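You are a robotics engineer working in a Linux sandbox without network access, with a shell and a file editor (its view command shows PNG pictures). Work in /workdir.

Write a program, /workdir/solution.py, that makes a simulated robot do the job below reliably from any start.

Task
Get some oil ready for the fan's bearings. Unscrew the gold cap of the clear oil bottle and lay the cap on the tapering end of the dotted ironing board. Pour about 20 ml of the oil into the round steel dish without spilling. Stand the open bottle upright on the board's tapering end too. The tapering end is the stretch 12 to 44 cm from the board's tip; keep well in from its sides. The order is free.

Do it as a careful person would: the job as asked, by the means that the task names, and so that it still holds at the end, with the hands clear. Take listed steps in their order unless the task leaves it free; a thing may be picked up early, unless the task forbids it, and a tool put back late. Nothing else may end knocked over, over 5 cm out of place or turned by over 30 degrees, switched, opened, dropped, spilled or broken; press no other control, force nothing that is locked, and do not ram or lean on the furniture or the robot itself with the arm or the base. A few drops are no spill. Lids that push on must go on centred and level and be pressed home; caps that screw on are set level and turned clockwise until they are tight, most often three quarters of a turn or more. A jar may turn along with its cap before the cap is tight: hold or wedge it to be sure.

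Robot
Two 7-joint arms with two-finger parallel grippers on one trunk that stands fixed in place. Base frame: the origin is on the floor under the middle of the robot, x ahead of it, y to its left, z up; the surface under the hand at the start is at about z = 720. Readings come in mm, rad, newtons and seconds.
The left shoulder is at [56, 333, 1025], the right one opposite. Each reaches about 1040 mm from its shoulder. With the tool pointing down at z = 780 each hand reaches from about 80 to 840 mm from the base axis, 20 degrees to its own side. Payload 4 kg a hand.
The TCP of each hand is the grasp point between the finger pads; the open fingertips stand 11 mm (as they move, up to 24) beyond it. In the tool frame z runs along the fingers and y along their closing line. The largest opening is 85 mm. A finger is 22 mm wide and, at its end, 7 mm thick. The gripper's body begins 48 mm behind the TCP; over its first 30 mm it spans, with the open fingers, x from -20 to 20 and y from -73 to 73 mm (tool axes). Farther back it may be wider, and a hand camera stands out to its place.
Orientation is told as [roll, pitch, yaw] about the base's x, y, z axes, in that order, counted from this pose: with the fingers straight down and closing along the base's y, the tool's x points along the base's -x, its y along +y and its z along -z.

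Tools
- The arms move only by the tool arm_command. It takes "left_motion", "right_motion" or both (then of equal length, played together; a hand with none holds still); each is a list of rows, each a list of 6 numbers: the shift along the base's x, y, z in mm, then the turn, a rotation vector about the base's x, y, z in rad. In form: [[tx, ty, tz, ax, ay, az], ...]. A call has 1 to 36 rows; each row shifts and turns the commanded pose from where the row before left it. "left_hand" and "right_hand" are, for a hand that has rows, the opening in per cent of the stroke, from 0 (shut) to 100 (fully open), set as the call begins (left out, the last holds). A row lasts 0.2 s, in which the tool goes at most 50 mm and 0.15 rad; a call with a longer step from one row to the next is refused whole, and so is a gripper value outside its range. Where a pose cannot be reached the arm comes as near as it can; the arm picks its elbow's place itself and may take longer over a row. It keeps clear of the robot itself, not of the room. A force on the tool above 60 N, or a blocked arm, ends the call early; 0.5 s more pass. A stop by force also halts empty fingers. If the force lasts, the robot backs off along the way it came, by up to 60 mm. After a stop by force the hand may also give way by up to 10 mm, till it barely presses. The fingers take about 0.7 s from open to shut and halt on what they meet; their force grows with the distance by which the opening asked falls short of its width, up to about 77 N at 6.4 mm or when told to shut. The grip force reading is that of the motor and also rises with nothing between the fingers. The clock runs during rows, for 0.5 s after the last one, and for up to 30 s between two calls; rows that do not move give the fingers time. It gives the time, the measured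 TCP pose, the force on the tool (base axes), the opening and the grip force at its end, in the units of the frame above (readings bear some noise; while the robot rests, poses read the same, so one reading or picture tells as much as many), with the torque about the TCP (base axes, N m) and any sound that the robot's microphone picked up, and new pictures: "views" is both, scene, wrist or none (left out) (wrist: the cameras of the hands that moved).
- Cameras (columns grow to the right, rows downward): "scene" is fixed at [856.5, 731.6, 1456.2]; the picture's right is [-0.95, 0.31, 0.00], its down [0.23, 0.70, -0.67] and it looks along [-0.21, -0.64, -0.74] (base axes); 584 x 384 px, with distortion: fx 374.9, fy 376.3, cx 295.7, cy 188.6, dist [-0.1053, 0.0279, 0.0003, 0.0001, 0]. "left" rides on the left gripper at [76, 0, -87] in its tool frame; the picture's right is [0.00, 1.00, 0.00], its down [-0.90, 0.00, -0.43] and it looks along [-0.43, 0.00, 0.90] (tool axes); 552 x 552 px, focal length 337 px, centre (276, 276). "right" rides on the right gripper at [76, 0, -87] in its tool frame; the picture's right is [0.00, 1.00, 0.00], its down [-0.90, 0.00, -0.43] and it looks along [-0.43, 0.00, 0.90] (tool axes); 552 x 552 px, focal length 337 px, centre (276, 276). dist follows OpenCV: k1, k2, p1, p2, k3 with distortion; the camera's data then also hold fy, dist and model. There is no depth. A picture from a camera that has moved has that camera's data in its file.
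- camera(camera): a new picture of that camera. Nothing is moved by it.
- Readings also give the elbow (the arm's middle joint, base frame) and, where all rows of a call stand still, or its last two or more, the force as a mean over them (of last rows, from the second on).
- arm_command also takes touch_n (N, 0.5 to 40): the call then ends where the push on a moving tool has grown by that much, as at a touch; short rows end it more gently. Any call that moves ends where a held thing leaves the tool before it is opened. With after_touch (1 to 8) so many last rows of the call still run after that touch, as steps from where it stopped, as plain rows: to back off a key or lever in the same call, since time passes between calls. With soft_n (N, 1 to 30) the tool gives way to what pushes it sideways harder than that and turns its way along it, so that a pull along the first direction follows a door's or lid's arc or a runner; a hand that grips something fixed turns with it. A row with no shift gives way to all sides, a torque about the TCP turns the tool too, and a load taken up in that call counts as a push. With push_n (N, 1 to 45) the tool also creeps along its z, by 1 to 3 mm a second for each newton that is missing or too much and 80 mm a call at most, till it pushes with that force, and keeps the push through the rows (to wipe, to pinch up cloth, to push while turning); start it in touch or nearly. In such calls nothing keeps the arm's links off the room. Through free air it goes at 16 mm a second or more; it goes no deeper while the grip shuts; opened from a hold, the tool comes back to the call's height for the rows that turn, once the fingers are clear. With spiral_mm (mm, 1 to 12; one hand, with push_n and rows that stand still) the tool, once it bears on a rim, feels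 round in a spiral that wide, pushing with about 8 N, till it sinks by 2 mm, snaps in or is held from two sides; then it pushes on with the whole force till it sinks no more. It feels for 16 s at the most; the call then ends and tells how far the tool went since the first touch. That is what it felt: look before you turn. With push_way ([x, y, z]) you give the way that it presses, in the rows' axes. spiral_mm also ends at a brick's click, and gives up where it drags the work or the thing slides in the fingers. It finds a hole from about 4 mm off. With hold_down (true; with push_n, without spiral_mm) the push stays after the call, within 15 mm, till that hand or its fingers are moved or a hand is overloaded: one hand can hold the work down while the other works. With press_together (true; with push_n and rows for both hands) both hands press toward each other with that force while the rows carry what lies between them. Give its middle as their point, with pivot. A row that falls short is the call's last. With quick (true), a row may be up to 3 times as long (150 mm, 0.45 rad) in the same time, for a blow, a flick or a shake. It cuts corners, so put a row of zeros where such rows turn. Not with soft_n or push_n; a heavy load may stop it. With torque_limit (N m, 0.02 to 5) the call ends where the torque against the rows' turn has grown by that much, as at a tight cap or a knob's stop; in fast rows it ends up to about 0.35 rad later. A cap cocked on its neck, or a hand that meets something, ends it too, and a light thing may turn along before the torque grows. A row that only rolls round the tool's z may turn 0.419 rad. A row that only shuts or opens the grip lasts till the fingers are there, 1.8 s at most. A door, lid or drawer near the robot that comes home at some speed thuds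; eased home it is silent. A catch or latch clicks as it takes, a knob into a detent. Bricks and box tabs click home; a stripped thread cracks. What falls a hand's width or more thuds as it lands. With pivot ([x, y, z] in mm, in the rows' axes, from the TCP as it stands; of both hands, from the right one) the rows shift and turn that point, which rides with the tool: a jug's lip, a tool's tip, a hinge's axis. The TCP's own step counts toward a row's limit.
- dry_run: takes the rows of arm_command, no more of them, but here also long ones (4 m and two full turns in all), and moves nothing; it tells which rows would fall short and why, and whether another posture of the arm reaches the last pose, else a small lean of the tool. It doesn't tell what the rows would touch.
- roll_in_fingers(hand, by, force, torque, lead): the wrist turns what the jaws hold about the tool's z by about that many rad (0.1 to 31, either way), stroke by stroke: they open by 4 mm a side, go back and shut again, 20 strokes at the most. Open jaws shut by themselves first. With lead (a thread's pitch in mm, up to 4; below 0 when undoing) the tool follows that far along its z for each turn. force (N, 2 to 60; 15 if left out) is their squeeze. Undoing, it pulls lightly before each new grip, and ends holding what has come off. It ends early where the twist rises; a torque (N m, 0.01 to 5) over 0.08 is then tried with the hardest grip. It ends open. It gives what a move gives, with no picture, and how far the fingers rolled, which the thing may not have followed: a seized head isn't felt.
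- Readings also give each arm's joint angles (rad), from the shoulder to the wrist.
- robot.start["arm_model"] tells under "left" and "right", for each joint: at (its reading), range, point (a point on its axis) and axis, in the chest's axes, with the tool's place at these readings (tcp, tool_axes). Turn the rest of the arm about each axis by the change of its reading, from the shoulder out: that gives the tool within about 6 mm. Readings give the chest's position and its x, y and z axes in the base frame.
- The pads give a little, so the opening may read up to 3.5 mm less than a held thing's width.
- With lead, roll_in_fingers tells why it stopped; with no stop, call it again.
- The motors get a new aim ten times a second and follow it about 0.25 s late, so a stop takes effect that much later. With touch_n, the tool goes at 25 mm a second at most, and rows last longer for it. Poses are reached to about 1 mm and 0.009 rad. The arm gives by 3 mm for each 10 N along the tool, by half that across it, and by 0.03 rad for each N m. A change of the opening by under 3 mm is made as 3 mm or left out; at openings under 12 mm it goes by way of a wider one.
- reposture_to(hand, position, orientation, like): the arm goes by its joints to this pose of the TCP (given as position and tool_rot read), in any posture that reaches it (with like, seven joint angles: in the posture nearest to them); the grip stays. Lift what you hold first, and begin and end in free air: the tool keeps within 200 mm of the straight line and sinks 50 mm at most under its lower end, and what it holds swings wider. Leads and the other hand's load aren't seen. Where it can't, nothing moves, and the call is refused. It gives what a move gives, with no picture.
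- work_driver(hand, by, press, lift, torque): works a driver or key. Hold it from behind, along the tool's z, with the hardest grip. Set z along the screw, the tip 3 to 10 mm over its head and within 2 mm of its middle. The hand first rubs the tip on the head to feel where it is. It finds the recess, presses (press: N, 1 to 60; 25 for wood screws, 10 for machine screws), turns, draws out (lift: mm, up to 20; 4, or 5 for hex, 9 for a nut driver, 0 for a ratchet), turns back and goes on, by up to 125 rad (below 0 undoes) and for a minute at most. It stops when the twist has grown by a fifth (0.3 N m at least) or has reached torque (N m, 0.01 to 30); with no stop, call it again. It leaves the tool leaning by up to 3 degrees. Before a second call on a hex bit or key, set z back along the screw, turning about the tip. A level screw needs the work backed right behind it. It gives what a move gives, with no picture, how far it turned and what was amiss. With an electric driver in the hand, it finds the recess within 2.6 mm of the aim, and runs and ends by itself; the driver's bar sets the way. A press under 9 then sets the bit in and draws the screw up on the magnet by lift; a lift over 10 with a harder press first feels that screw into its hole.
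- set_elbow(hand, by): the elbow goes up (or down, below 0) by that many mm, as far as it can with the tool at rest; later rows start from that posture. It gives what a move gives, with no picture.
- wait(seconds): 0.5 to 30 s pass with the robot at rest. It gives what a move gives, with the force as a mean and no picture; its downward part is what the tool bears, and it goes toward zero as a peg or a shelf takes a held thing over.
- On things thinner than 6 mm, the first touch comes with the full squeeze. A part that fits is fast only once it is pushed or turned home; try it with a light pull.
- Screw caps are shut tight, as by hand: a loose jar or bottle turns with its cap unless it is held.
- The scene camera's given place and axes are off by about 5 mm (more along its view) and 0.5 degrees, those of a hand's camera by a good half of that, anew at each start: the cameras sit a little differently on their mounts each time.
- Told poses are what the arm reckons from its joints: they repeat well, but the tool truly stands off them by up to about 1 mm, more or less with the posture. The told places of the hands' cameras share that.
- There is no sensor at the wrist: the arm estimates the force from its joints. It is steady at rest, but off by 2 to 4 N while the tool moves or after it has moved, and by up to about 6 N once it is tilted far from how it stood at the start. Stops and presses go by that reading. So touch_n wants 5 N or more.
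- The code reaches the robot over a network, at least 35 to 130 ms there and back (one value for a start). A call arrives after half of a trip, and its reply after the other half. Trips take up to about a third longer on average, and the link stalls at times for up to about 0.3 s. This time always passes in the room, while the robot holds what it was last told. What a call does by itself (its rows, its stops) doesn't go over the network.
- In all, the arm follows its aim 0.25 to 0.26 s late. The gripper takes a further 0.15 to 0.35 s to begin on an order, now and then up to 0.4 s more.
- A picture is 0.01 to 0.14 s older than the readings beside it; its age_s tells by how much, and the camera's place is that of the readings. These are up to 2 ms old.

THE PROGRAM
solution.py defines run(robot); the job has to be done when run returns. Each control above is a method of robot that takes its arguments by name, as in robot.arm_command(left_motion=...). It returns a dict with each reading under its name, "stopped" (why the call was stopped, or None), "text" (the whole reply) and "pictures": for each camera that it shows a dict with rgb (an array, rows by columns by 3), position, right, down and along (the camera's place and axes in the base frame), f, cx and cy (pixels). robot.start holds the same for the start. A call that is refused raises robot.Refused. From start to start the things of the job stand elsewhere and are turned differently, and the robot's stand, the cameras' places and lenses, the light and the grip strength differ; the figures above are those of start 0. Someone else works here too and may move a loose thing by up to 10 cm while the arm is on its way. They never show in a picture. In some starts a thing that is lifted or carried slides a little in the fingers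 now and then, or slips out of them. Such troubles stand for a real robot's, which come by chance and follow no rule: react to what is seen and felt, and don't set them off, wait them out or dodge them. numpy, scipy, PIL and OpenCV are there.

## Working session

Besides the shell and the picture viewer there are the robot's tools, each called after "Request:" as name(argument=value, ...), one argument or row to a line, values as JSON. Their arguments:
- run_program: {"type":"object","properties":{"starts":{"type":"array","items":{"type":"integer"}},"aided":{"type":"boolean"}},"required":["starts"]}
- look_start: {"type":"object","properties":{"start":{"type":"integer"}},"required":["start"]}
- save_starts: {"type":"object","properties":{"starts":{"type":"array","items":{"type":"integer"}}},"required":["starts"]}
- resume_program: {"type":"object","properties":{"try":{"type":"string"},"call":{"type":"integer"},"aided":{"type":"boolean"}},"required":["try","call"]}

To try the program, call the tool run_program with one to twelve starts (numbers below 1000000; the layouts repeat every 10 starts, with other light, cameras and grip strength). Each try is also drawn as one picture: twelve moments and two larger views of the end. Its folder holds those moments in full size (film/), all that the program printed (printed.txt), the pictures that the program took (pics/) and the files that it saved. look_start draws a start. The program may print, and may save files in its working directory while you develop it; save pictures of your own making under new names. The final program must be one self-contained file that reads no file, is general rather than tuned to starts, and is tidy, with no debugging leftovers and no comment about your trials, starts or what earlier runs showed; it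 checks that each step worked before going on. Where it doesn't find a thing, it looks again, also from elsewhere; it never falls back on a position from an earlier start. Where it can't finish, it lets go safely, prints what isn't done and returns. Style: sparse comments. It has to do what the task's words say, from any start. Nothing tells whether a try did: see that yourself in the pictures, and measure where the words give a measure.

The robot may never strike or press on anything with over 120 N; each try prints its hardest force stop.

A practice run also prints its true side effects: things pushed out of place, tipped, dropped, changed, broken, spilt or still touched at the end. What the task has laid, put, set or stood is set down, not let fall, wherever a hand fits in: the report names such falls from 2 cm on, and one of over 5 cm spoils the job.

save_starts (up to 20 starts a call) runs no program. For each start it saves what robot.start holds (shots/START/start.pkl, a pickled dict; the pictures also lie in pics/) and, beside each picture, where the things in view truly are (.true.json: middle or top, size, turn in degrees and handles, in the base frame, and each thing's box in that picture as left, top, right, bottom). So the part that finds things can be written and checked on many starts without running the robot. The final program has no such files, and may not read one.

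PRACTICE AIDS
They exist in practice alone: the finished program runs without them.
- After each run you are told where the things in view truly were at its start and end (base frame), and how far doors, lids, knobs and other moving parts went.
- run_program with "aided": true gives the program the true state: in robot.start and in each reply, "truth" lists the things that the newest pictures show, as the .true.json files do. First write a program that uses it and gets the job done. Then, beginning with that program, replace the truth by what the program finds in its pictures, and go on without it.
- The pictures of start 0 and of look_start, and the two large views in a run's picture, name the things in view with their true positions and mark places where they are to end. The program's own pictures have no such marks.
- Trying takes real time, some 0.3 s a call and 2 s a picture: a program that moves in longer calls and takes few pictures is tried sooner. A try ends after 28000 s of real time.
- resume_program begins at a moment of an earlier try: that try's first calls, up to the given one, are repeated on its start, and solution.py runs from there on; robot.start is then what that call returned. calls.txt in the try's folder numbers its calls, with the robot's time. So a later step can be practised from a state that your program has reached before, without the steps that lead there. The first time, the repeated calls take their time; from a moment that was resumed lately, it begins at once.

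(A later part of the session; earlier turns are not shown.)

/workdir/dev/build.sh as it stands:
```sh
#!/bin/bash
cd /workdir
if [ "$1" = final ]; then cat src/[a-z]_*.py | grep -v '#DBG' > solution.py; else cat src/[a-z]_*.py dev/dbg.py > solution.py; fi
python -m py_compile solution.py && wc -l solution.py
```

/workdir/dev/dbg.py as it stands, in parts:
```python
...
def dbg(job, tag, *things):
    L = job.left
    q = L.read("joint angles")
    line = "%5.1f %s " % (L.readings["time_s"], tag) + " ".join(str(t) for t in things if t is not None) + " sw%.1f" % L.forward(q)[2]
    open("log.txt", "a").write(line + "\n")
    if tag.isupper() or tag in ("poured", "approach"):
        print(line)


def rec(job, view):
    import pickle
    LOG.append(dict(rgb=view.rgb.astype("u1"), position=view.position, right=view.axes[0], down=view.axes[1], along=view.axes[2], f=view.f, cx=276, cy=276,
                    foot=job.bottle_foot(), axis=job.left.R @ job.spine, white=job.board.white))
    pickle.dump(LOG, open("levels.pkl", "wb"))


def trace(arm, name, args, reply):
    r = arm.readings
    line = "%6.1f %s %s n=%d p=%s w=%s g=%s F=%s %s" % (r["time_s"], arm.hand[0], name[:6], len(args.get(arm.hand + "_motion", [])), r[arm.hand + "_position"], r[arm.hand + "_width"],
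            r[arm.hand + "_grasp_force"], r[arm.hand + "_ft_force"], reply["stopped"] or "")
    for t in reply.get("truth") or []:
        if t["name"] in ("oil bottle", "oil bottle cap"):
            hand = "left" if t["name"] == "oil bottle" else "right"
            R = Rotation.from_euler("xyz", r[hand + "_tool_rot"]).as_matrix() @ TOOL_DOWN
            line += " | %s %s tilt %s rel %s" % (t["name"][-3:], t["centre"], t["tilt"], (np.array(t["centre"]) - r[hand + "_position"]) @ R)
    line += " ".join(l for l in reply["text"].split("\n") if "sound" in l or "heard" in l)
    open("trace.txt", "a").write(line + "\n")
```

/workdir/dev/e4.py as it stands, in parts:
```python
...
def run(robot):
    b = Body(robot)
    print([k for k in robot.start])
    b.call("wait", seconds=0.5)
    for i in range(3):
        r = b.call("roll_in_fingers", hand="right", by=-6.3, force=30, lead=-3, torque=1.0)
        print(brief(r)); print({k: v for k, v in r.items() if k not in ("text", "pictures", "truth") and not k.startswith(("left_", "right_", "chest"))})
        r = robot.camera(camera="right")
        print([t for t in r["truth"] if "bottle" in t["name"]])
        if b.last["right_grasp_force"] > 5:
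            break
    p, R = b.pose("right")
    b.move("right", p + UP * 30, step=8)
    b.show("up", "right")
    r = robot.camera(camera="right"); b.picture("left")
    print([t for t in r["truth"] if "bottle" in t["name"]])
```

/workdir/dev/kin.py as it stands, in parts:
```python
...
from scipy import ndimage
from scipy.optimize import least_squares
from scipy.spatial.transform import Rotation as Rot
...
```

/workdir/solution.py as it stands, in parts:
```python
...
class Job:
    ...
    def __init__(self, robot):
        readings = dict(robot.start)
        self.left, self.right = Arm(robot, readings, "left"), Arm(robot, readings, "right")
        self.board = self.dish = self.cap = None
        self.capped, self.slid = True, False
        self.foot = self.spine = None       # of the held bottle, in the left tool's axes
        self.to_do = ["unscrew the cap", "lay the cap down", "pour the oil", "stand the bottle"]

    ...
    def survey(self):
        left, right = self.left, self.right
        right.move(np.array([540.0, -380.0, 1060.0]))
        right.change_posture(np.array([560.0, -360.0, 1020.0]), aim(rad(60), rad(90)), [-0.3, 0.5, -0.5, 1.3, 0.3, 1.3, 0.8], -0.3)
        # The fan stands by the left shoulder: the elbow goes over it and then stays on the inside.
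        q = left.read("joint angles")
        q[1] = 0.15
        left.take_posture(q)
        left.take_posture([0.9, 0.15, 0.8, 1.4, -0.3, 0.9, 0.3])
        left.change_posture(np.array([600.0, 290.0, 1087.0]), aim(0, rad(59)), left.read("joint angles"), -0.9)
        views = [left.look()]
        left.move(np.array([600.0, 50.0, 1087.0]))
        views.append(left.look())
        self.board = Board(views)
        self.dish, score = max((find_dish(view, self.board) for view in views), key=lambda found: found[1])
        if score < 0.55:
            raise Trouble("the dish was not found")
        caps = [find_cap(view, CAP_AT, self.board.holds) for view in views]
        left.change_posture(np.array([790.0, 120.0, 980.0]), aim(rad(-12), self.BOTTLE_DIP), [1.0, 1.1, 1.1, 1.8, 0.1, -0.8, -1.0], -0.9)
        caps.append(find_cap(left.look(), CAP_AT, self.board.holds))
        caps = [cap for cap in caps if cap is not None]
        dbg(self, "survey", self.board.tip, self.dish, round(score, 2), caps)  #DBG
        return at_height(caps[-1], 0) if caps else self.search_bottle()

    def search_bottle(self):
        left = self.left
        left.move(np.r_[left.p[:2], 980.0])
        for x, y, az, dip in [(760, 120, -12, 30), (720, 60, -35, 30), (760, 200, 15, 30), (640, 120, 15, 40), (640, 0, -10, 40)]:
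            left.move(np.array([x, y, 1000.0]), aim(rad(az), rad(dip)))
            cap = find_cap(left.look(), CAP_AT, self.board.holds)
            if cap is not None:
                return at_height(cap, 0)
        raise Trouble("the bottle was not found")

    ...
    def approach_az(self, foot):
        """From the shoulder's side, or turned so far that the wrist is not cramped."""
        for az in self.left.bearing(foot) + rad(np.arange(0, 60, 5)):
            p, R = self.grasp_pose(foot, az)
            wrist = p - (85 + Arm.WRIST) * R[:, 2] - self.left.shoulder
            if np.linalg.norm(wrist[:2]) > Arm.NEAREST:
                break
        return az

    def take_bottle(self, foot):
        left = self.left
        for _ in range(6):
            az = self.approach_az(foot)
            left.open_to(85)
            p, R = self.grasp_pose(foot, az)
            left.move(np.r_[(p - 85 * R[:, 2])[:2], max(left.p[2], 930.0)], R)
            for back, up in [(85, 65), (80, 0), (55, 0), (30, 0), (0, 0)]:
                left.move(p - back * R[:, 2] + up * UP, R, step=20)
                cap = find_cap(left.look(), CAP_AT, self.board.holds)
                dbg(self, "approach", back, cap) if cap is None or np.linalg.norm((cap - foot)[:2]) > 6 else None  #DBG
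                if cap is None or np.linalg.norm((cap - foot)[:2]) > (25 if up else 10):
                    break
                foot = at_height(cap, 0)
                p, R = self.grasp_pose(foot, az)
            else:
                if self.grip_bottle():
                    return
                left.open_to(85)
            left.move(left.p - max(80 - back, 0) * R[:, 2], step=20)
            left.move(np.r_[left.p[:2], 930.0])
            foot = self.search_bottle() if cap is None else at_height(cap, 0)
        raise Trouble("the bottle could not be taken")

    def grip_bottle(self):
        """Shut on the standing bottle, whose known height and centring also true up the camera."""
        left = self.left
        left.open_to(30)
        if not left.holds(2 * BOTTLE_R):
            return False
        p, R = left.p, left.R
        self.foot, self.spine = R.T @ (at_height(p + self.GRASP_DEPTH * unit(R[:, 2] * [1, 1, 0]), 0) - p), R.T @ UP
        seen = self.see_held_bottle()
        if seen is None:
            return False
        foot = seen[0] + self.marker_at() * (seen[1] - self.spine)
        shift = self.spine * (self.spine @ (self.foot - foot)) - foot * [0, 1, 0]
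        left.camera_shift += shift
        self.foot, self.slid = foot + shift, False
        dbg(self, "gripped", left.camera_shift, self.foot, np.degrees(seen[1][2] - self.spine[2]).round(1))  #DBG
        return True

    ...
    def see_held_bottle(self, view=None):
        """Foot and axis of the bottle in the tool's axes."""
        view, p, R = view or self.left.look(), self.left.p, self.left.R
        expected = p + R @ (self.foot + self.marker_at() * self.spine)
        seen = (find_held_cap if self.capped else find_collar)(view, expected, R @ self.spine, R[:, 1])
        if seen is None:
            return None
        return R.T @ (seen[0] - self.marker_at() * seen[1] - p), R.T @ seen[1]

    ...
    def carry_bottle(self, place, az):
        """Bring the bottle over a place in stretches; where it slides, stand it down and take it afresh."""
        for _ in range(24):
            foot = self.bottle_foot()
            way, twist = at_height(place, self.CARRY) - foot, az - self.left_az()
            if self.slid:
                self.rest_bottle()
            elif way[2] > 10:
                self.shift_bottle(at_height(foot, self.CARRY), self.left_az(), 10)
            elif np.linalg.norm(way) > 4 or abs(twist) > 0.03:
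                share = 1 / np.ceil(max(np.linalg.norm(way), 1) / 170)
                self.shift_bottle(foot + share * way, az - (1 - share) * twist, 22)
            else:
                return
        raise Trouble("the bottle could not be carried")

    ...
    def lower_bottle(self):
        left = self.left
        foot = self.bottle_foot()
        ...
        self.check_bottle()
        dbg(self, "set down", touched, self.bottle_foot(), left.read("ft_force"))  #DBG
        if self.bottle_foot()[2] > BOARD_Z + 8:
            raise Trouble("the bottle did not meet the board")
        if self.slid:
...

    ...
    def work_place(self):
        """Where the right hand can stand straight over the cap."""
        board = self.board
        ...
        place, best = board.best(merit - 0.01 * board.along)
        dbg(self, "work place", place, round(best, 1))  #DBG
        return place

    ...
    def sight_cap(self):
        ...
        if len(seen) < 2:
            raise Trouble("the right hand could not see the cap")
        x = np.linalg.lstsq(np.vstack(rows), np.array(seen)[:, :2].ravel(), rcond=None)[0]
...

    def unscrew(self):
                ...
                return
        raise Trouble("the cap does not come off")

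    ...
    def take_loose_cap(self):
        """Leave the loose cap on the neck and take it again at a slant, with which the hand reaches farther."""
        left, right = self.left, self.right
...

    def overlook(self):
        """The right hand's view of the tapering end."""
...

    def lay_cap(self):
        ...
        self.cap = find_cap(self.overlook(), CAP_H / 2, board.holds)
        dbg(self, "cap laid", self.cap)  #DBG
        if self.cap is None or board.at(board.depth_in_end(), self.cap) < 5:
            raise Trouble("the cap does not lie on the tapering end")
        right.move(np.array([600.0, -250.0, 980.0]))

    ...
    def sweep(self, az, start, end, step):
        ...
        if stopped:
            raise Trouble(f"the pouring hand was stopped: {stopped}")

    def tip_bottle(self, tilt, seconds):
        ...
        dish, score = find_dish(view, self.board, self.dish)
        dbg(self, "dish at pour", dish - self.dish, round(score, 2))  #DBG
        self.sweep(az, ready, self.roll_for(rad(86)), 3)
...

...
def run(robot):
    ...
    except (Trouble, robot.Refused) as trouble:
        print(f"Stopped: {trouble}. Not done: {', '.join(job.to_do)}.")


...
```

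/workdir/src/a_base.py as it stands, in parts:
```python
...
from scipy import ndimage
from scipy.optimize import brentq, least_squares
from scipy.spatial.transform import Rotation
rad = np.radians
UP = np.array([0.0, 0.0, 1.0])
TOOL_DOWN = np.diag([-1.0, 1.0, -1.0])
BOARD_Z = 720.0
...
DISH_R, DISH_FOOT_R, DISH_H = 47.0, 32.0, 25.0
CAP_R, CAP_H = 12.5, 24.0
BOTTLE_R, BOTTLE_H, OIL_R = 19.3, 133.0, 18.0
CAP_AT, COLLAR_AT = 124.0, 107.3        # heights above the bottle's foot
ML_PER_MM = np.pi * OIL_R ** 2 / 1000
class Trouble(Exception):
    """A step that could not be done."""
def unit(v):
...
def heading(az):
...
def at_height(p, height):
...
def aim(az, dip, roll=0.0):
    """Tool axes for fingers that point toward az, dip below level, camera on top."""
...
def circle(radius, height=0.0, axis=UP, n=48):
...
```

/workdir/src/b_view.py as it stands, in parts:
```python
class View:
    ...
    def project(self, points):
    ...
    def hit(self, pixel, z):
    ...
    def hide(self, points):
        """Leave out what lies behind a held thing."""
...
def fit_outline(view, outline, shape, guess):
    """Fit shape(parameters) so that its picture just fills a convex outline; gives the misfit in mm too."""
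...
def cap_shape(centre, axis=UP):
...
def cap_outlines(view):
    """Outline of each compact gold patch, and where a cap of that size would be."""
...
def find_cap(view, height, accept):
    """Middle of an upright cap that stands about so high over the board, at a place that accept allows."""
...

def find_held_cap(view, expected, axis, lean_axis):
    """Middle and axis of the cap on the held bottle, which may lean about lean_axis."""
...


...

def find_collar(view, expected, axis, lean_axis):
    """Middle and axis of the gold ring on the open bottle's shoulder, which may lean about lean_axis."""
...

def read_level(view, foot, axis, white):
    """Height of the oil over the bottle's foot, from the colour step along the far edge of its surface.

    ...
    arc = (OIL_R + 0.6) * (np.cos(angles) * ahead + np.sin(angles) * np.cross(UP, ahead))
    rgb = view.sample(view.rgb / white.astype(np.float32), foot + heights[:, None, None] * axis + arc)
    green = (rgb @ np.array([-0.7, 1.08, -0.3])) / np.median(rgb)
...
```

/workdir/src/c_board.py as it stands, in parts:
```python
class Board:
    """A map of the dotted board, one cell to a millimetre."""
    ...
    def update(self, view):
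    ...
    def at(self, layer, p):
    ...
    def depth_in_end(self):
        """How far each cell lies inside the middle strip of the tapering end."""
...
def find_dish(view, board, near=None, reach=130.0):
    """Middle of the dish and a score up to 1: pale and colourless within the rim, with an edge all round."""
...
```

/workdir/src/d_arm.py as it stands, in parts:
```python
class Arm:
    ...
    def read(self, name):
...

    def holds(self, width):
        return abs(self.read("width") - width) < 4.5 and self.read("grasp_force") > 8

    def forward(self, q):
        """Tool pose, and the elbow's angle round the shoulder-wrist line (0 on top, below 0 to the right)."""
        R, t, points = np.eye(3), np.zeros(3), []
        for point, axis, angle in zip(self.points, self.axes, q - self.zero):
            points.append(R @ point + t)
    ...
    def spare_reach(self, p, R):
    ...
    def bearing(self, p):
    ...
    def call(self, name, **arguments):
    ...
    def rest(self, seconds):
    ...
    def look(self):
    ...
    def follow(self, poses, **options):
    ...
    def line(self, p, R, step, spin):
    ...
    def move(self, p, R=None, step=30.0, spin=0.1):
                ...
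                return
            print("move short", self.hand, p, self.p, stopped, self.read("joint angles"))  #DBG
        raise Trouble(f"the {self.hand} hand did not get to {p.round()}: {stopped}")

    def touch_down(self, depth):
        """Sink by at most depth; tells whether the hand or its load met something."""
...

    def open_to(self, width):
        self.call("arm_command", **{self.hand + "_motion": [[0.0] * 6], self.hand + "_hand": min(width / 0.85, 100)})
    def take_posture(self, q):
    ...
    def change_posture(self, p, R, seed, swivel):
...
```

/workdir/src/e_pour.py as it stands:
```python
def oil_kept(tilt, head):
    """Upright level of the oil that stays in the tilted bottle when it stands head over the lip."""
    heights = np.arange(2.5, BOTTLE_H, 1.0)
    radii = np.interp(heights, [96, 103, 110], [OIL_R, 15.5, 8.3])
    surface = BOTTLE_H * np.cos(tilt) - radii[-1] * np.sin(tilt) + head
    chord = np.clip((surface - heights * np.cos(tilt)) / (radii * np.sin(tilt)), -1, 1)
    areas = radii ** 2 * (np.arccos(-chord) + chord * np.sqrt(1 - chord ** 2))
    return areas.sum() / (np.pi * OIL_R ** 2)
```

```bash
cd /workdir; cp -r src dev/src_v1; python - <<'E'
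import re
p='src/d_arm.py'; s=open(p).read()
old=s[s.index("    def touch_down"):s.index("    def open_to")]
new='''    def touch_down(self, gap):
        """Sink until the hand or its load meets something, gap lower if all is well; gives what is left of the gap."""
        floor = self.p - gap * UP
        for _ in range(3):
            start = self.p[2]
            stopped = self.follow(self.line(floor - 12 * UP, self.R, 2.0, 0.1), touch_n=6)
            if not stopped or self.p[2] < floor[2] + 3 or self.p[2] > start - 2:
                break
        return self.p[2] - floor[2]

'''
s=s.replace(old,new)
old=s[s.index("    def holds"):s.index("    def forward")]
new='''    def holds(self, width):
        """Whether the fingers bear on a thing of that width; a grip that has gone slack gets a moment to take up."""
        if abs(self.read("width") - width) < 4.5 and self.read("grasp_force") < 8:
            self.rest(1.5)
        return abs(self.read("width") - width) < 4.5 and self.read("grasp_force") > 8

'''
s=s.replace(old,new)
open(p,'w').write(s)

p='src/e_pour.py'; s=open(p).read()
s+='''

def tilt_to_keep(level, head):
    tilts = rad(np.arange(106, 59, -0.5))
    return np.interp(level, [oil_kept(tilt, head) for tilt in tilts], tilts)
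'''
open(p,'w').write(s)

p='src/b_view.py'; s=open(p).read()
s=s.replace('''def find_collar(view, expected, axis, lean_axis):''','''def find_collar(view, expected, axis=UP, lean_axis=np.zeros(3)):''')
s=s.replace('''def find_held_cap(''','''def find_loose_cap(view, accept):
    """Middle of a cap that lies on the board, any way up."""
    best = None
    for outline, guess in cap_outlines(view):
        place = view.hit(view.project(guess), BOARD_Z + CAP_R)
        distance = np.linalg.norm(place - view.position)
        if not accept(place) or np.linalg.norm(guess - place) > 15 + 0.25 * distance:
            continue
        for axis in [UP] + [heading(az) for az in rad(np.arange(0, 180, 30))]:
            x, misfit = fit_outline(view, outline, lambda x: cap_shape(at_height(x, CAP_R), axis), place[:2])
            if misfit < 0.8 + distance / 400 and (best is None or misfit < best[0]):
                best = misfit, at_height(x, CAP_H / 2)
    return None if best is None else best[1]


def find_held_cap(''')
open(p,'w').write(s)
E
cat > src/f_job.py <<'E'


class Job:
    DOSE = 20.0
    HEAD = 5.6                              # how high the oil stands over the lip when it has ceased to run
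    BOTTLE_DIP, CAP_DIP = rad(12), rad(48)
    GRASP_AT, GRASP_DEPTH, CARRY = 68.0, 6.0, 45.0
    HOLD_AZ, CAP_AZ = rad(-45), rad(70)
    RIGHT_REST = np.array([600.0, -250.0, 980.0])

    def __init__(self, robot):
        readings = dict(robot.start)
        self.left, self.right = Arm(robot, readings, "left"), Arm(robot, readings, "right")
        self.troubles = (Trouble, robot.Refused)
        self.board = self.dish = self.cap = None
        self.capped, self.slid = True, False
        self.foot = self.spine = None       # of the bottle, in the left tool's axes

    def run(self):
        done = {"cap unscrewed": self.attempt(self.open_bottle)}
        done["cap laid"] = done["cap unscrewed"] and self.attempt(self.lay_cap)
        done["right hand clear"] = self.attempt(self.withdraw_right)
        done["oil poured"] = done["cap unscrewed"] and done["right hand clear"] and self.attempt(self.pour)
        done["bottle stood"] = self.foot is not None and self.attempt(self.stand_bottle)
        done["left hand clear"] = self.attempt(self.withdraw_left)
        if not all(done.values()):
            print("Not done:", ", ".join(name for name in done if not done[name]))

    def attempt(self, step):
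        try:
            step()
        except self.troubles as trouble:
            print("Trouble:", trouble)
            return False
        return True

    # Looking round

    def survey(self):
        left, right = self.left, self.right
        right.move(np.array([540.0, -380.0, 1060.0]))
        right.change_posture(np.array([560.0, -360.0, 1020.0]), aim(rad(60), rad(90)),
                             [-0.3, 0.5, -0.5, 1.3, 0.3, 1.3, 0.8], -0.3)
        # The fan stands by the left shoulder: the elbow goes over it and then stays on the inside.
        q = left.read("joint angles")
        q[1] = 0.15
        left.take_posture(q)
        left.take_posture([0.9, 0.15, 0.8, 1.4, -0.3, 0.9, 0.3])
        left.change_posture(np.array([600.0, 290.0, 1087.0]), aim(0, rad(59)), left.read("joint angles"), -0.9)
        views = [left.look()]
        for place in ([600, 50, 1087], [640, 170, 1040], [640, 330, 1040]):
            left.move(np.array(place, float))
            views.append(left.look())
            self.board = Board(views)
            self.dish, score = max((find_dish(view, self.board) for view in views), key=lambda found: found[1])
            if score > 0.6:
                break
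        else:
            raise Trouble("the dish was not found")
        caps = [find_cap(view, CAP_AT, self.board.holds) for view in views]
        left.change_posture(np.array([790.0, 120.0, 980.0]), aim(rad(-12), self.BOTTLE_DIP),
                            [1.0, 1.1, 1.1, 1.8, 0.1, -0.8, -1.0], -0.9)
        caps.append(find_cap(left.look(), CAP_AT, self.board.holds))
        caps = [cap for cap in caps if cap is not None]
        dbg(self, "survey", self.board.tip, self.dish, round(score, 2), caps)  #DBG
        return at_height(caps[-1], 0) if caps else self.search_bottle(None)

    def see_standing_bottle(self, near):
        view = self.left.look()
        if self.capped:
            top = find_cap(view, CAP_AT, self.board.holds)
        else:
            top, _ = find_collar(view, near + COLLAR_AT * UP) or (None, None)
        return None if top is None else at_height(top, 0)

    def search_bottle(self, near):
        left = self.left
        left.move(np.r_[left.p[:2], 980.0])
        for x, y, az, dip in [(760, 120, -12, 30), (640, 120, 15, 40), (640, 0, -10, 40), (720, 60, -35, 30),
                              (760, 200, 15, 30)]:
            left.move(np.array([x, y, 1000.0]), aim(rad(az), rad(dip)))
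            foot = self.see_standing_bottle(near)
            dbg(self, "SEARCH", foot)  #DBG
            if foot is not None:
                return foot
        raise Trouble("the bottle was not found")

    def overlook(self, middle=None):
        """The right hand's view of the tapering end, or of another place."""
        right = self.right
        middle = self.board.tip + 280 * self.board.axis if middle is None else middle
        az = right.bearing(middle)
        right.move(at_height(middle - 200 * heading(az), 215), aim(az, self.CAP_DIP))
        view = right.look()
        view.hide(right.p + circle(22, 15, right.R[:, 2]))
        self.board.update(view)
        return view

    def review_end(self):
        view = self.overlook()
        dish, score = find_dish(view, self.board, self.dish)
        dbg(self, "overlook" if np.linalg.norm(dish - self.dish) < 15 and score > 0.55 else "DISH", dish, self.dish, round(score, 2))  #DBG
        if score > 0.55:
            self.dish = dish
        return view

    # The bottle in the left hand

    def grasp_pose(self, foot, az):
        return foot + self.GRASP_AT * UP - self.GRASP_DEPTH * heading(az), aim(az, self.BOTTLE_DIP)

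    def approach_az(self, foot):
        """From the shoulder's side, or turned so far that the wrist is not cramped."""
        for az in self.left.bearing(foot) + rad(np.arange(0, 60, 5)):
            p, R = self.grasp_pose(foot, az)
            wrist = p - (85 + Arm.WRIST) * R[:, 2] - self.left.shoulder
            if np.linalg.norm(wrist[:2]) > Arm.NEAREST:
                break
        return az

    def take_bottle(self, foot):
        left = self.left
        for _ in range(6):
            az = self.approach_az(foot)
            left.open_to(85)
            p, R = self.grasp_pose(foot, az)
            left.move(np.r_[(p - 85 * R[:, 2])[:2], max(left.p[2], 930.0)], R)
            for back, up in [(85, 65), (80, 0), (55, 0), (30, 0), (0, 0)]:
                left.move(p - back * R[:, 2] + up * UP, R, step=20)
                seen = self.see_standing_bottle(foot)
                dbg(self, "approach", back, seen, foot) if seen is None or np.linalg.norm(seen - foot) > 8 else None  #DBG
                if seen is None or np.linalg.norm(seen - foot) > (25 if up else 10):
                    break
                foot = seen
                p, R = self.grasp_pose(foot, az)
            else:
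                if self.grip_bottle():
                    return
                left.open_to(85)
            self.back_off(max(80 - back, 0))
            foot = self.search_bottle(foot) if seen is None else seen
        raise Trouble("the bottle could not be taken")

    def back_off(self, distance):
        left = self.left
        left.move(left.p - distance * left.R[:, 2], step=15)
        left.move(np.r_[left.p[:2], max(left.p[2], 930.0)])

    def grip_bottle(self):
        """Shut on the standing bottle, whose known height and centring also true up the camera."""
        left = self.left
        left.open_to(30)
        if not left.holds(2 * BOTTLE_R):
            return False
        p, R = left.p, left.R
        self.foot, self.spine = R.T @ (at_height(p + self.GRASP_DEPTH * unit(R[:, 2] * [1, 1, 0]), 0) - p), R.T @ UP
        seen = self.see_held_bottle()
        if seen is None:
            dbg(self, "GRIP UNSEEN")  #DBG
            return False
        foot = seen[0] + self.marker_at() * (seen[1] - self.spine)
        shift = self.spine * (self.spine @ (self.foot - foot)) - foot * [0, 1, 0]
        left.camera_shift += shift
        self.foot, self.slid = foot + shift, False
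        dbg(self, "gripped", left.camera_shift, self.foot, np.degrees(seen[1][2] - self.spine[2]).round(1))  #DBG
        return True

    def marker_at(self):
        return CAP_AT if self.capped else COLLAR_AT

    def see_held_bottle(self):
        """Foot and axis of the bottle in the tool's axes."""
        p, R = self.left.p, self.left.R
        expected = p + R @ (self.foot + self.marker_at() * self.spine)
        for _ in range(2):
            seen = (find_held_cap if self.capped else find_collar)(self.left.look(), expected, R @ self.spine, R[:, 1])
            if seen is not None:
                return R.T @ (seen[0] - self.marker_at() * seen[1] - p), R.T @ seen[1]
        return None

    def check_bottle(self):
        """Follow the bottle if it has slid in the fingers, and take it again if it has slipped out."""
        left = self.left
        if not left.holds(2 * BOTTLE_R):
            dbg(self, "LOST")  #DBG
            foot = at_height(self.bottle_foot(), 0)
            left.open_to(85)
            self.back_off(80)
            self.take_bottle(foot)
            return
        seen = self.see_held_bottle()
        if seen is None:
            dbg(self, "UNSEEN")  #DBG
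            return
        moved = seen[0] - self.foot + self.marker_at() * (seen[1] - self.spine)
        if np.linalg.norm(moved[[0, 2]]) > 2.2 or np.linalg.norm(seen[1] - self.spine) > rad(2.5):
            dbg(self, "SLID", moved, np.degrees(seen[1][2] - self.spine[2]).round(1))  #DBG
            self.foot, self.spine = seen
            self.slid = True

    def bottle_pose(self, foot, az):
        R = aim(az, np.clip(np.arctan2(-self.spine[2], self.spine[0]), rad(7), rad(30)))
        return foot - R @ self.foot, R

    def bottle_foot(self):
        return self.left.p + self.left.R @ self.foot

    def left_az(self):
        return np.arctan2(*self.left.R[1::-1, 2])

    def shift_bottle(self, foot, az, step):
        stopped = self.left.follow(self.left.line(*self.bottle_pose(foot, az), step, 0.08))
        dbg(self, "STOPPED", stopped) if stopped else None  #DBG
        self.check_bottle()

    def carry_bottle(self, place, az):
        """Bring the bottle over a place in stretches; where it slides, stand it down and take it afresh."""
        for _ in range(30):
            foot = self.bottle_foot()
            way, twist = at_height(place, self.CARRY) - foot, az - self.left_az()
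            if self.slid:
                self.rest_bottle()
                self.retake_bottle(self.release_bottle())
            elif way[2] > 10:
                self.shift_bottle(at_height(foot, self.CARRY), self.left_az(), 10)
            elif np.linalg.norm(way) > 4 or abs(twist) > 0.03:
                share = 1 / np.ceil(max(np.linalg.norm(way), 1) / 170)
                self.shift_bottle(foot + share * way, az - (1 - share) * twist, 22)
            else:
                return
        raise Trouble("the bottle could not be carried")

    def rest_bottle(self):
        """Bring the bottle down on the nearest bare cloth."""
        board = self.board
        for _ in range(4):
            foot = self.bottle_foot()
            room = np.minimum(board.room(board.free), board.margin)
            place, _ = board.best(np.minimum(room, 28) - 0.15 * board.distance(foot))
            if np.linalg.norm((place - foot)[:2]) > 5:
                self.shift_bottle(at_height(foot, 38), self.left_az(), 10)
                self.shift_bottle(at_height(place, 38), self.left_az(), 20)
            if self.lower_bottle():
                return
        raise Trouble("no place was found for the bottle")

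    def lower_bottle(self):
        """Tells whether the bottle has met the board; if not, its place counts as taken."""
        left = self.left
        for _ in range(3):
            foot = self.bottle_foot()
            left.follow(left.line(*self.bottle_pose(at_height(foot, max(foot[2] - BOARD_Z, 4)), self.left_az()), 10, 0.05))
            gap = left.touch_down(self.bottle_foot()[2] - BOARD_Z)
            self.check_bottle()
            dbg(self, "set down" if abs(gap) < 4 else "GAP", round(gap, 1), self.bottle_foot(), left.read("ft_force"))  #DBG
            if gap > -10:
                break
        if self.bottle_foot()[2] < BOARD_Z + 7:
            return True
        self.board.free &= self.board.distance(self.bottle_foot()) > BOTTLE_R
        return False

    def set_bottle_down(self, choose):
        """Stand the bottle where choose says, and open the fingers round it; gives its foot."""
        for _ in range(3):
            self.carry_bottle(*choose())
            if self.lower_bottle():
                return self.release_bottle()
        raise Trouble("the bottle did not meet the board")

    def release_bottle(self):
        foot = at_height(self.bottle_foot(), 0)
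        self.left.open_to(46)
        self.left.open_to(62)
        self.spine = self.left.R.T @ UP
        seen = self.see_held_bottle()
        if seen is not None:
            foot = at_height(self.left.p + self.left.R @ (seen[0] + self.marker_at() * seen[1]), 0)
        return foot

    def retake_bottle(self, foot):
        self.left.move(*self.grasp_pose(foot, self.left_az()), step=8, spin=0.04)
        if not self.grip_bottle():
            self.left.open_to(85)
            self.back_off(80)
            self.take_bottle(foot)

    def work_place(self):
        """Where the right hand can stand straight over the cap."""
        board = self.board
        room = board.room(board.free)
        spare = self.right.spare_reach(board.CELLS + (CAP_AT + 45) * UP, TOOL_DOWN)
        merit = np.minimum.reduce([room, board.margin - 10, 45 + 3 * spare, np.full(room.shape, 55.0)])
        place, best = board.best(merit - 0.01 * board.along)
        dbg(self, "work place", place, round(best, 1))  #DBG
        return place, self.HOLD_AZ

    def home_place(self):
        """Well inside the tapering end, clear of the rest, with room for the hand."""
        board = self.board
        room = board.room(board.free)
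        limits = [board.depth_in_end(), room + 5, board.distance(self.dish) - DISH_R - 15]
        if self.cap is not None:
            limits.append(board.distance(self.cap) - 30)
        merit = np.minimum.reduce(limits)
        behind = np.roll(room, 45, axis=0)
        place, best = board.best(np.minimum(merit, 45) + 0.3 * np.minimum(behind, 30) + 0.05 * merit)
        dbg(self, "home", place, round(best, 1))  #DBG
        return place, self.left.bearing(place)

    def make_way(self):
        self.carry_bottle(self.board.tip + 55 * self.board.axis, rad(20))

    def stand_bottle(self):
        left = self.left
        if left.holds(2 * BOTTLE_R):
            self.bring_upright()
            self.set_bottle_down(self.home_place)
        foot = at_height(self.bottle_foot(), 0)
        left.open_to(75)
        left.move(left.p - 60 * left.R[:, 2], step=15)
        foot = self.see_standing_bottle(foot)
        dbg(self, "left", foot)  #DBG
        if foot is None or self.board.at(self.board.depth_in_end(), foot) < 0:
            raise Trouble("the bottle was not seen standing on the tapering end")

    def bring_upright(self):
        left = self.left
        if (left.R @ self.spine)[2] < 0.9:
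            left.move(np.r_[left.p[:2], BOARD_Z + self.GRASP_AT + self.CARRY + 10],
                      aim(self.left_az(), self.BOTTLE_DIP), spin=0.06)

    def withdraw_left(self):
        left = self.left
        if left.holds(2 * BOTTLE_R):
            self.rest_bottle()
        if left.read("width") < 70:
            left.open_to(75)
            self.back_off(60)
        self.back_off(20)

    # The cap

    def open_bottle(self):
        bottle = self.survey()
        self.take_bottle(bottle)
        self.board.free |= (self.board.distance(bottle) < 35) | (self.board.distance(self.bottle_foot()) < 35)
        for _ in range(3):
            self.carry_bottle(*self.work_place())
            if self.lower_bottle():
                break
        else:
            raise Trouble("the bottle did not meet the board")
        if self.slid:
            self.retake_bottle(self.release_bottle())
        self.unscrew(self.sight_cap())
        self.take_loose_cap()

    def sight_cap(self):
        """Find the cap's axis from several sides, so that the camera's own offset drops out."""
        right = self.right
        cap = self.bottle_foot() + CAP_AT * UP
        right.move(cap + [-40, -110, 70], aim(rad(10), rad(90)), spin=0.14)
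        rows, seen = [], []
        for az in rad([0, 125, 60, 30, 95, 60]):
            right.move(cap + 45 * UP, aim(az, rad(90)), spin=0.14)
            found = find_cap(right.look(), CAP_AT, lambda centre: np.linalg.norm(centre - cap) < 30)
            if found is not None:
                rows.append(np.hstack([np.eye(2), -right.R[:2, :2]]))
                seen.append(found)
            if len(seen) == 3:
                break
        else:
            raise Trouble("the right hand could not see the cap")
        x = np.linalg.lstsq(np.vstack(rows), np.array(seen)[:, :2].ravel(), rcond=None)[0]
        right.camera_shift += [x[2], x[3], np.mean(seen, axis=0)[2] - BOARD_Z - CAP_AT]
        shift = self.left.R.T @ (at_height(x, CAP_AT) - cap)
        dbg(self, "sight", x, right.camera_shift, shift, (np.vstack(rows) @ x - np.array(seen)[:, :2].ravel()))  #DBG
        self.left.camera_shift += shift
        self.foot = self.foot + shift
        return at_height(x, CAP_AT)

    def unscrew(self, cap):
        right = self.right
        right.move(cap + 45 * UP, aim(rad(60), rad(90)), spin=0.14)
        right.open_to(42)
        right.move(cap + 10 * UP, step=10)
        for _ in range(4):
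            reply = right.call("roll_in_fingers", hand="right", by=-6.5, force=30, lead=-3, torque=1.0)
            dbg(self, "roll", reply["stopped"], right.p - cap, right.read("width"), right.read("grasp_force"))  #DBG
            if right.holds(2 * CAP_R):
                return
        raise Trouble("the cap does not come off")

    def cap_pose(self, cap, az):
        return cap + 10 * UP - 7 * heading(az), aim(az, self.CAP_DIP)

    def take_loose_cap(self):
        """Leave the loose cap on the neck and take it again at a slant, with which the hand reaches farther."""
        left, right = self.left, self.right
        right.touch_down(4)
        right.open_to(42)
        right.move(right.p + 45 * UP, step=15)
        for _ in range(4):
            seen = find_held_cap(left.look(), self.bottle_foot() + CAP_AT * UP, UP, left.R[:, 1])
            if seen is None or np.linalg.norm(seen[0] - self.bottle_foot() - CAP_AT * UP) > 18:
                dbg(self, "NO CAP ON NECK", seen)  #DBG
                break
            p, R = self.cap_pose(seen[0], self.CAP_AZ)
            right.move(p - 45 * R[:, 2] + 10 * UP, aim(self.CAP_AZ, np.arcsin(-right.R[2, 2])), spin=0.14)
            right.move(p - 45 * R[:, 2], R)
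            right.move(p, R, step=10)
            right.open_to(19)
            right.move(p + 35 * UP, step=8)
            right.look()  #DBG
            dbg(self, "cap up", seen[0] - self.bottle_foot(), right.read("width"), right.read("grasp_force"))  #DBG
            if right.holds(2 * CAP_R):
                break
            right.open_to(42)
        right.move(right.p + [-30, -100, 10])
        self.capped = False
        if self.see_held_bottle() is None:
            self.capped = True
            raise Trouble("the bottle was not seen open")
        self.check_bottle()

    def cap_place(self):
        board, right = self.board, self.right
        az = right.bearing(board.tip + 380 * board.axis)
        spare = right.spare_reach(*self.cap_pose(board.CELLS + CAP_H / 2 * UP, az))
        merit = np.minimum.reduce([board.depth_in_end(), board.room(board.free) - 5, 40 + 2 * spare,
                                   board.distance(self.dish) - DISH_R - 20])
        place, best = board.best(np.minimum(merit, 45) + 0.02 * board.along)
        dbg(self, "cap place", place, round(best, 1))  #DBG
        return place, az

    def put_cap_down(self, place, az):
        right = self.right
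        p, R = self.cap_pose(at_height(place, CAP_H / 2), az)
        right.move(p + 60 * UP, R)
        right.move(p + 32 * UP, R, step=15)
        gap = right.touch_down(30)
        dbg(self, "cap down" if abs(gap) < 4 else "CAP GAP", round(gap, 1), right.read("width"))  #DBG
        right.open_to(42)
        right.move(right.p + 50 * UP - 25 * heading(az), step=15)

    def search_cap(self):
        board = self.board
        for along, side in [(280, 0), (520, 0), (620, 100), (430, 100), (430, -100)]:
            middle = board.tip + along * board.axis - side * np.cross(UP, board.axis)
            cap = find_loose_cap(self.overlook(middle), board.holds)
            dbg(self, "CAP SEARCH", cap)  #DBG
            if cap is not None:
                return cap
        raise Trouble("the cap was not found")

    def pick_cap_up(self, cap):
        right = self.right
        az = right.bearing(cap)
        right.open_to(52)
        for back, up in [(60, 60), (40, 10)]:
            p, R = self.cap_pose(cap, az)
            right.move(p - back * R[:, 2] + up * UP, R)
            cap = find_loose_cap(right.look(), lambda centre: np.linalg.norm(centre - cap) < 30)
            if cap is None:
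                return
        p, R = self.cap_pose(cap, az)
        right.follow(right.line(p + 2 * UP, R, 4, 0.1), touch_n=8)
        right.open_to(19)
        right.move(right.p + 60 * UP, step=15)
        self.board.free |= self.board.distance(cap) < 25

    def lay_cap(self):
        right, board = self.right, self.board
        self.make_way()
        self.review_end()
        for _ in range(5):
            if right.holds(2 * CAP_R):
                place, az = self.cap_place()
                self.put_cap_down(place, az)
                self.cap = find_loose_cap(self.review_end(), board.holds)
                dbg(self, "cap laid", self.cap)  #DBG
                if (self.cap is not None and np.linalg.norm((self.cap - place)[:2]) < 30
                        and board.at(board.depth_in_end(), self.cap) > 5):
                    return
            self.pick_cap_up(self.search_cap())
        raise Trouble("the cap does not lie on the tapering end")

    def withdraw_right(self):
        right = self.right
        if self.foot is None:
            return
        if right.holds(2 * CAP_R) and not self.capped:
            self.put_cap_down(*self.cap_place())
        if right.read("width") < 35:
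            right.open_to(42)
        right.move(np.r_[right.p[:2], max(right.p[2], 920.0)])
        right.move(self.RIGHT_REST)

    # The oil

    def gauge(self):
        """Stand the bottle on the tapering end and read its level; gives its foot too."""
        left = self.left
        foot = self.set_bottle_down(self.home_place)
        readings = []
        for _ in range(4):
            view = left.look()
            collar = find_collar(view, foot + COLLAR_AT * UP)
            if collar is not None:
                level, clearness = read_level(view, collar[0] - COLLAR_AT * UP, self.board.white)
                readings.append((clearness, level))
                dbg(self, "level", round(level, 1), round(clearness, 3), collar[0], rec(self, view, collar[0] - COLLAR_AT * UP))  #DBG
                if clearness > 0.02:
                    break
            left.rest(1.0)
        if not readings:
            raise Trouble("the oil's level could not be read")
        self.foot = left.R.T @ (foot - left.p)
        return max(readings)[1], foot

    def pour_pose(self, az, roll):
        R = aim(az, self.BOTTLE_DIP, -roll)
        spine, mouth = R @ self.spine, R @ (self.foot + BOTTLE_H * self.spine)
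        p = self.dish - 12 * heading(az + np.pi / 2) - mouth
        lowest = (R @ self.foot)[2] - BOTTLE_R * np.hypot(*spine[:2])
        p[2] = BOARD_Z + max(91 - mouth[2], self.CARRY - lowest, 88)
        return p, R

    def roll_for(self, tilt):
        rolls = rad(np.arange(20, 150, 2))
        return np.interp(tilt, [np.arccos((aim(0, self.BOTTLE_DIP, -roll) @ self.spine)[2]) for roll in rolls], rolls)

    def sweep(self, az, start, end, step):
        rolls = np.linspace(start, end, int(np.ceil(abs(end - start) / rad(step))) + 1)[1:]
        stopped = self.left.follow([self.pour_pose(az, roll) for roll in rolls])
        if stopped:
            raise Trouble(f"the pouring hand was stopped: {stopped}")

    def aim_at_dish(self, tilt):
        """Lean the bottle over the dish, not yet so far that it runs, and see that the dish is still there."""
        left = self.left
        for _ in range(5):
            az = left.bearing(self.dish - [0, 77, 0]) + rad(3)
            p, R = self.pour_pose(az, 0.0)
            self.carry_bottle(p + R @ self.foot, az)
            left.move(*self.pour_pose(az, 0.0))
            self.sweep(az, 0.0, self.roll_for(tilt), 5)
            view = left.look()
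            view.hide(left.p + (self.foot + np.vstack([circle(21, 0, self.spine), circle(21, 135, self.spine)])) @ left.R.T)
            dish, score = find_dish(view, self.board, self.dish)
            dbg(self, "dish at pour" if score > 0.55 and np.linalg.norm(dish - self.dish) < 12 else "DISH AT POUR", dish - self.dish, round(score, 2))  #DBG
            if score > 0.55 and np.linalg.norm(dish - self.dish) < 12:
                self.dish = (self.dish + dish) / 2
                return az
            self.sweep(az, self.roll_for(tilt), 0.0, 5)
            if score > 0.55:
                self.dish = dish
            else:
                self.make_way()
                self.review_end()
                self.right.move(self.RIGHT_REST)
        raise Trouble("the dish was not seen under the bottle")

    def tip_bottle(self, level, tilt):
        left = self.left
        onset = tilt_to_keep(level, 0.0) - rad(1.5)
        lean = min(rad(72), onset - rad(6))
        az = self.aim_at_dish(lean)
        ready, slow, full = self.roll_for(lean), self.roll_for(min(onset, tilt - rad(3))), self.roll_for(tilt)
        self.sweep(az, ready, slow, 3)
        self.sweep(az, slow, full - rad(0.8), 0.5)
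        self.sweep(az, full - rad(0.8), full, 0.4)
        left.rest(5.0)
        reached = np.arccos((left.R @ self.spine)[2])
        self.sweep(az, full, ready, 3)
        left.rest(1.0)
        self.sweep(az, ready, 0.0, 5)
        self.check_bottle()
        return reached

    def pour(self):
        first, foot = self.gauge()
        level, goal = first, first - self.DOSE / ML_PER_MM
        tilt = tilt_to_keep(max(goal + 0.7, 4.0), self.HEAD)
        for _ in range(6):
            self.retake_bottle(foot)
            reached = self.tip_bottle(level, tilt)
            level, foot = self.gauge()
            poured = (first - level) * ML_PER_MM
            dbg(self, "poured", np.degrees([tilt, reached]).round(2), round(first, 1), round(poured, 1))  #DBG
            if poured > self.DOSE - 2.0:
                return
            tilt = reached + max(tilt_to_keep(goal, self.HEAD) - tilt_to_keep(level, self.HEAD), rad(0.5))
        raise Trouble(f"only {poured:.0f} ml came out")


def run(robot):
    Job(robot).run()
E
python - <<'E'
p='/workdir/src/b_view.py'; s=open(p).read()
s=s.replace("def read_level(view, foot, axis, white):","def read_level(view, foot, white):").replace("heights[:, None, None] * axis + arc","heights[:, None, None] * UP + arc").replace("Height of the oil over the bottle's foot,","Height of the oil in the standing bottle,")
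open(p,'w').write(s)
p='/workdir/src/a_base.py'; s=open(p).read()
s=s.replace("import brentq, least_squares","import least_squares")
open(p,'w').write(s)
p='/workdir/dev/dbg.py'; s=open(p).read()
s=s.replace("def rec(job, view):","def rec(job, view, foot):").replace("foot=job.bottle_foot(), axis=job.left.R @ job.spine,","foot=foot,")
open(p,'w').write(s)
E
dev/build.sh; grep -n "np.roll" dev/src_v1/f_job.py
```

```text
1142 solution.py
337:        behind = np.roll(room, -45, axis=0)
```

```bash
cd /workdir; python - <<'E'
p='src/f_job.py'; s=open(p).read()
def rep(a,b,n=1):
    global s
    assert s.count(a)==n,(a,s.count(a))
    s=s.replace(a,b)
rep('''        """Well inside the tapering end, clear of the rest, with room for the hand."""''','''        """Well inside the tapering end, clear of the rest, with bare cloth behind for the oil to show against."""''')
rep('''        behind = np.roll(room, 45, axis=0)
        place, best = board.best(np.minimum(merit, 45) + 0.3 * np.minimum(behind, 30) + 0.05 * merit)
        dbg(self, "home", place, round(best, 1))  #DBG
        return place, self.left.bearing(place)
''','''        merit = np.minimum(merit, 45) + 0.05 * merit + 0.3 * np.minimum(np.roll(room, -45, axis=0), 30)
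        place, best = board.best(merit)
        if self.home is None or board.at(merit, self.home) < best - 8:
            self.home = place
        dbg(self, "home", self.home, round(best, 1))  #DBG
        return self.home, self.left.bearing(self.home)
''')
rep("self.board = self.dish = self.cap = None","self.board = self.dish = self.cap = self.home = None")
rep('''        """Stand the bottle where choose says, and open the fingers round it; gives its foot."""
        for _ in range(3):
            self.carry_bottle(*choose())
            if self.lower_bottle():
                return self.release_bottle()
''','''        for _ in range(3):
            self.carry_bottle(*choose())
            if self.lower_bottle():
                return
''')
rep('''        foot = at_height(self.bottle_foot(), 0)
        self.left.open_to(46)
        self.left.open_to(62)
        self.spine = self.left.R.T @ UP
        seen = self.see_held_bottle()
        if seen is not None:
            foot = at_height(self.left.p + self.left.R @ (seen[0] + self.marker_at() * seen[1]), 0)
        return foot

    def retake_bottle(self, foot):
''','''        self.left.open_to(46)
        self.left.open_to(62)
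        self.spine = self.left.R.T @ UP
        seen = self.see_held_bottle()
        if seen is not None:
            self.foot = seen[0] + self.marker_at() * (seen[1] - self.spine)

    def retake_bottle(self):
        foot = at_height(self.bottle_foot(), 0)
''')
rep('''                self.retake_bottle(self.release_bottle())
            elif''','''                self.release_bottle()
                self.retake_bottle()
            elif''')
rep('''        for _ in range(3):
            self.carry_bottle(*self.work_place())
            if self.lower_bottle():
                break
        else:
            raise Trouble("the bottle did not meet the board")
        if self.slid:
            self.retake_bottle(self.release_bottle())
''','''        self.set_bottle_down(self.work_place)
        if self.slid:
            self.release_bottle()
            self.retake_bottle()
''')
rep('''            self.set_bottle_down(self.home_place)
        foot =''','''            self.set_bottle_down(self.home_place)
            self.release_bottle()
        foot =''')
rep('''        """Stand the bottle on the tapering end and read its level; gives its foot too."""
        left = self.left
        foot = self.set_bottle_down(self.home_place)
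''','''        """Let the bottle stand free on the tapering end and read its level."""
        left = self.left
        self.set_bottle_down(self.home_place)
        self.release_bottle()
''')
rep("collar = find_collar(view, foot + COLLAR_AT * UP)","collar = find_collar(view, self.bottle_foot() + COLLAR_AT * UP)")
rep('''        self.foot = left.R.T @ (foot - left.p)
        return max(readings)[1], foot
''','''        return max(readings)[1]
''')
rep('''        first, foot = self.gauge()
        level, goal = first, first - self.DOSE / ML_PER_MM
''','''        first = level = self.gauge()
        goal = first - self.DOSE / ML_PER_MM
''')
rep("self.retake_bottle(foot)\n            reached","self.retake_bottle()\n            reached")
rep("level, foot = self.gauge()","level = self.gauge()")
rep("right.touch_down(4)","right.touch_down(6)")
open(p,'w').write(s)
E
dev/build.sh; python -m pyflakes solution.py 2>&1 | head
```

```text
1140 solution.py
python3.13: No module named pyflakes
```

Request:
run_program(
  starts=[30,31],
  aided=true,
)

```text
start 30: the program ran to its end; ended at 269 s after 146 calls; force stops 0; side effects: none; picture: runs/014_start30/film.png
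truly, at the start (base frame, mm): oil bottle middle [932.0, 9.0, 786.0], turned 148.0 degrees; ironing board nose top [845.0, 290.0, 720.0], turned -90.0 degrees; steel parts dish middle [908.0, 239.0, 733.0], turned -128.0 degrees; fan motor middle [303.0, 541.0, 1073.0], turned to -0.0 degrees (shut -42.0, open 42.0); tilt neck middle [271.0, 517.0, 996.0], turned to 25.0 degrees (shut 0.0, open 25.0); motor cover middle [247.0, 499.0, 1106.0], turned -53.0 degrees; speed dial middle [313.0, 486.0, 861.0], turned to 0.0 degrees (shut 0.0, open 135.0); motor shaft middle [225.0, 482.0, 1119.0], turned to -0.0 degrees (shut 0.0, open 360.0); fan cord middle [357.0, 542.0, 749.0]; fan column middle [284.0, 525.0, 772.0], slid to -0.0 (shut -100.0, open 150.0); cross-head screwdriver middle [782.0, 321.0, 733.0], turned 76.0 degrees
truly, at the end (base frame, mm): oil bottle middle [856.0, 360.0, 786.0], turned 167.0 degrees; ironing board nose top [845.0, 290.0, 720.0], turned -90.0 degrees; steel parts dish middle [908.0, 239.0, 733.0], turned -128.0 degrees; cross-head screwdriver middle [782.0, 321.0, 733.0], turned 76.0 degrees; oil bottle cap middle [814.0, 177.0, 732.0], turned 35.0 degrees; cover screw middle [847.0, 133.0, 723.0], turned -80.0 degrees; cover screw middle [853.0, 122.0, 723.0], turned -73.0 degrees; grease tin lid middle [790.0, 95.0, 737.0], turned -90.0 degrees; small oil cup middle [520.0, -450.0, 734.0], turned -90.0 degrees; grease tin middle [790.0, 95.0, 730.0], turned -90.0 degrees; cover screw middle [856.0, 111.0, 723.0], turned -65.0 degrees; fan propeller middle [889.0, -311.0, 756.0], turned -40.0 degrees; front guard middle [888.0, -295.0, 756.0], turned -90.0 degrees; rim ring middle [885.0, -290.0, 727.0], turned -90.0 degrees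; pink rag middle [769.0, 26.0, 722.0], its own corners [[694.0, 15.0, 720.0], [745.0, -42.0, 721.0], [835.0, 40.0, 720.0], [801.0, 91.0, 720.0]], 100% lying open; grease brush middle [484.0, -550.0, 724.0], turned -90.0 degrees
truly, parts that move: fan motor turns from -42 (shut) to 42 (open) degrees: -0 at the start, -0 to -0 on the way, -0 at the end; tilt neck turns from 0 (shut) to 25 (open) degrees: 25 at the start, 25 to 25 on the way, 25 at the end; speed dial turns from 0 (shut) to 135 (open) degrees: 0 at the start, 0 to 0 on the way, 0 at the end; motor shaft turns from 0 (shut) to 360 (open) degrees: -0 at the start, -0 to -0 on the way, -0 at the end; fan column slides from -100 (shut) to 150 (open) mm: -0 at the start, -0 to -0 on the way, -0 at the end; rim ring clip turns from 0 (shut) to 80 (open) degrees: 80 at the start, 80 to 80 on the way, 80 at the end; door bolt slides from 0 (shut) to 34 (open) mm: 0 at the start, 0 to 0 on the way, 0 at the end
218.3 poured [96.2 96. ] 33.7 16.4 sw-0.9
262.1 poured [97. 97.] 33.7 19.4 sw-0.9

start 31: the program ran to its end; ended at 306 s after 172 calls; force stops 0; side effects: none; picture: runs/014_start31/film.png
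truly, at the start (base frame, mm): oil bottle middle [1001.0, 38.0, 786.0], turned 32.0 degrees; ironing board nose top [845.0, 240.0, 720.0], turned -90.0 degrees; steel parts dish middle [918.0, 313.0, 733.0], turned -96.0 degrees; fan motor middle [303.0, 491.0, 1073.0], turned to -0.0 degrees (shut -42.0, open 42.0); tilt neck middle [271.0, 467.0, 996.0], turned to 25.0 degrees (shut 0.0, open 25.0); motor cover middle [247.0, 449.0, 1106.0], turned -53.0 degrees; speed dial middle [313.0, 436.0, 861.0], turned to 0.0 degrees (shut 0.0, open 135.0); motor shaft middle [225.0, 432.0, 1119.0], turned to -0.0 degrees (shut 0.0, open 360.0); fan cord middle [357.0, 492.0, 749.0]; fan column middle [283.0, 475.0, 772.0], slid to -0.0 (shut -100.0, open 150.0); pink rag middle [769.0, -24.0, 722.0], its own corners [[694.0, -35.0, 720.0], [745.0, -92.0, 721.0], [835.0, -10.0, 720.0], [801.0, 41.0, 720.0]], 100% lying open; rim ring clip middle [644.0, -466.0, 727.0], turned to 80.0 degrees (shut 0.0, open 80.0); fan plug middle [308.0, 563.0, 761.0], turned -160.0 degrees; grease tin lid middle [790.0, 45.0, 737.0], turned -90.0 degrees; grease tin middle [790.0, 45.0, 730.0], turned -90.0 degrees; cross-head screwdriver middle [782.0, 271.0, 733.0], turned 76.0 degrees
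truly, at the end (base frame, mm): oil bottle middle [854.0, 200.0, 786.0], turned 36.0 degrees; ironing board nose top [845.0, 240.0, 720.0], turned -90.0 degrees; steel parts dish middle [918.0, 313.0, 733.0], turned -96.0 degrees; cross-head screwdriver middle [782.0, 271.0, 733.0], turned 76.0 degrees; oil bottle cap middle [805.0, 120.0, 732.0], turned -87.0 degrees; grease tin lid middle [790.0, 45.0, 737.0], turned -90.0 degrees; cover screw middle [847.0, 83.0, 723.0], turned -80.0 degrees; grease tin middle [790.0, 45.0, 730.0], turned -90.0 degrees; cover screw middle [853.0, 72.0, 723.0], turned -73.0 degrees; cover screw middle [856.0, 61.0, 723.0], turned -65.0 degrees; pink rag middle [769.0, -24.0, 722.0], its own corners [[694.0, -35.0, 720.0], [745.0, -92.0, 721.0], [835.0, -10.0, 720.0], [801.0, 41.0, 720.0]], 100% lying open; fan propeller middle [889.0, -361.0, 756.0], turned -40.0 degrees; front guard middle [888.0, -345.0, 756.0], turned -90.0 degrees; rim ring middle [885.0, -340.0, 727.0], turned -90.0 degrees
truly, parts that move: fan motor turns from -42 (shut) to 42 (open) degrees: -0 at the start, -0 to -0 on the way, -0 at the end; tilt neck turns from 0 (shut) to 25 (open) degrees: 25 at the start, 25 to 25 on the way, 25 at the end; speed dial turns from 0 (shut) to 135 (open) degrees: 0 at the start, 0 to 0 on the way, 0 at the end; motor shaft turns from 0 (shut) to 360 (open) degrees: -0 at the start, -0 to -0 on the way, -0 at the end; fan column slides from -100 (shut) to 150 (open) mm: -0 at the start, -0 to -0 on the way, -0 at the end; rim ring clip turns from 0 (shut) to 80 (open) degrees: 80 at the start, 80 to 80 on the way, 80 at the end; door bolt slides from 0 (shut) to 34 (open) mm: 0 at the start, 0 to 0 on the way, 0 at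 the end
167.2 SLID [-3.3 -1.  -4.4] -2.7 sw-0.9
238.5 poured [96.  95.8] 34.4 17.1 sw-0.9
243.5 SLID [-3.8  0.2 -3.6] -4.0 sw-0.9
299.8 poured [96.6 96.8] 34.4 21.2 sw-0.9
```

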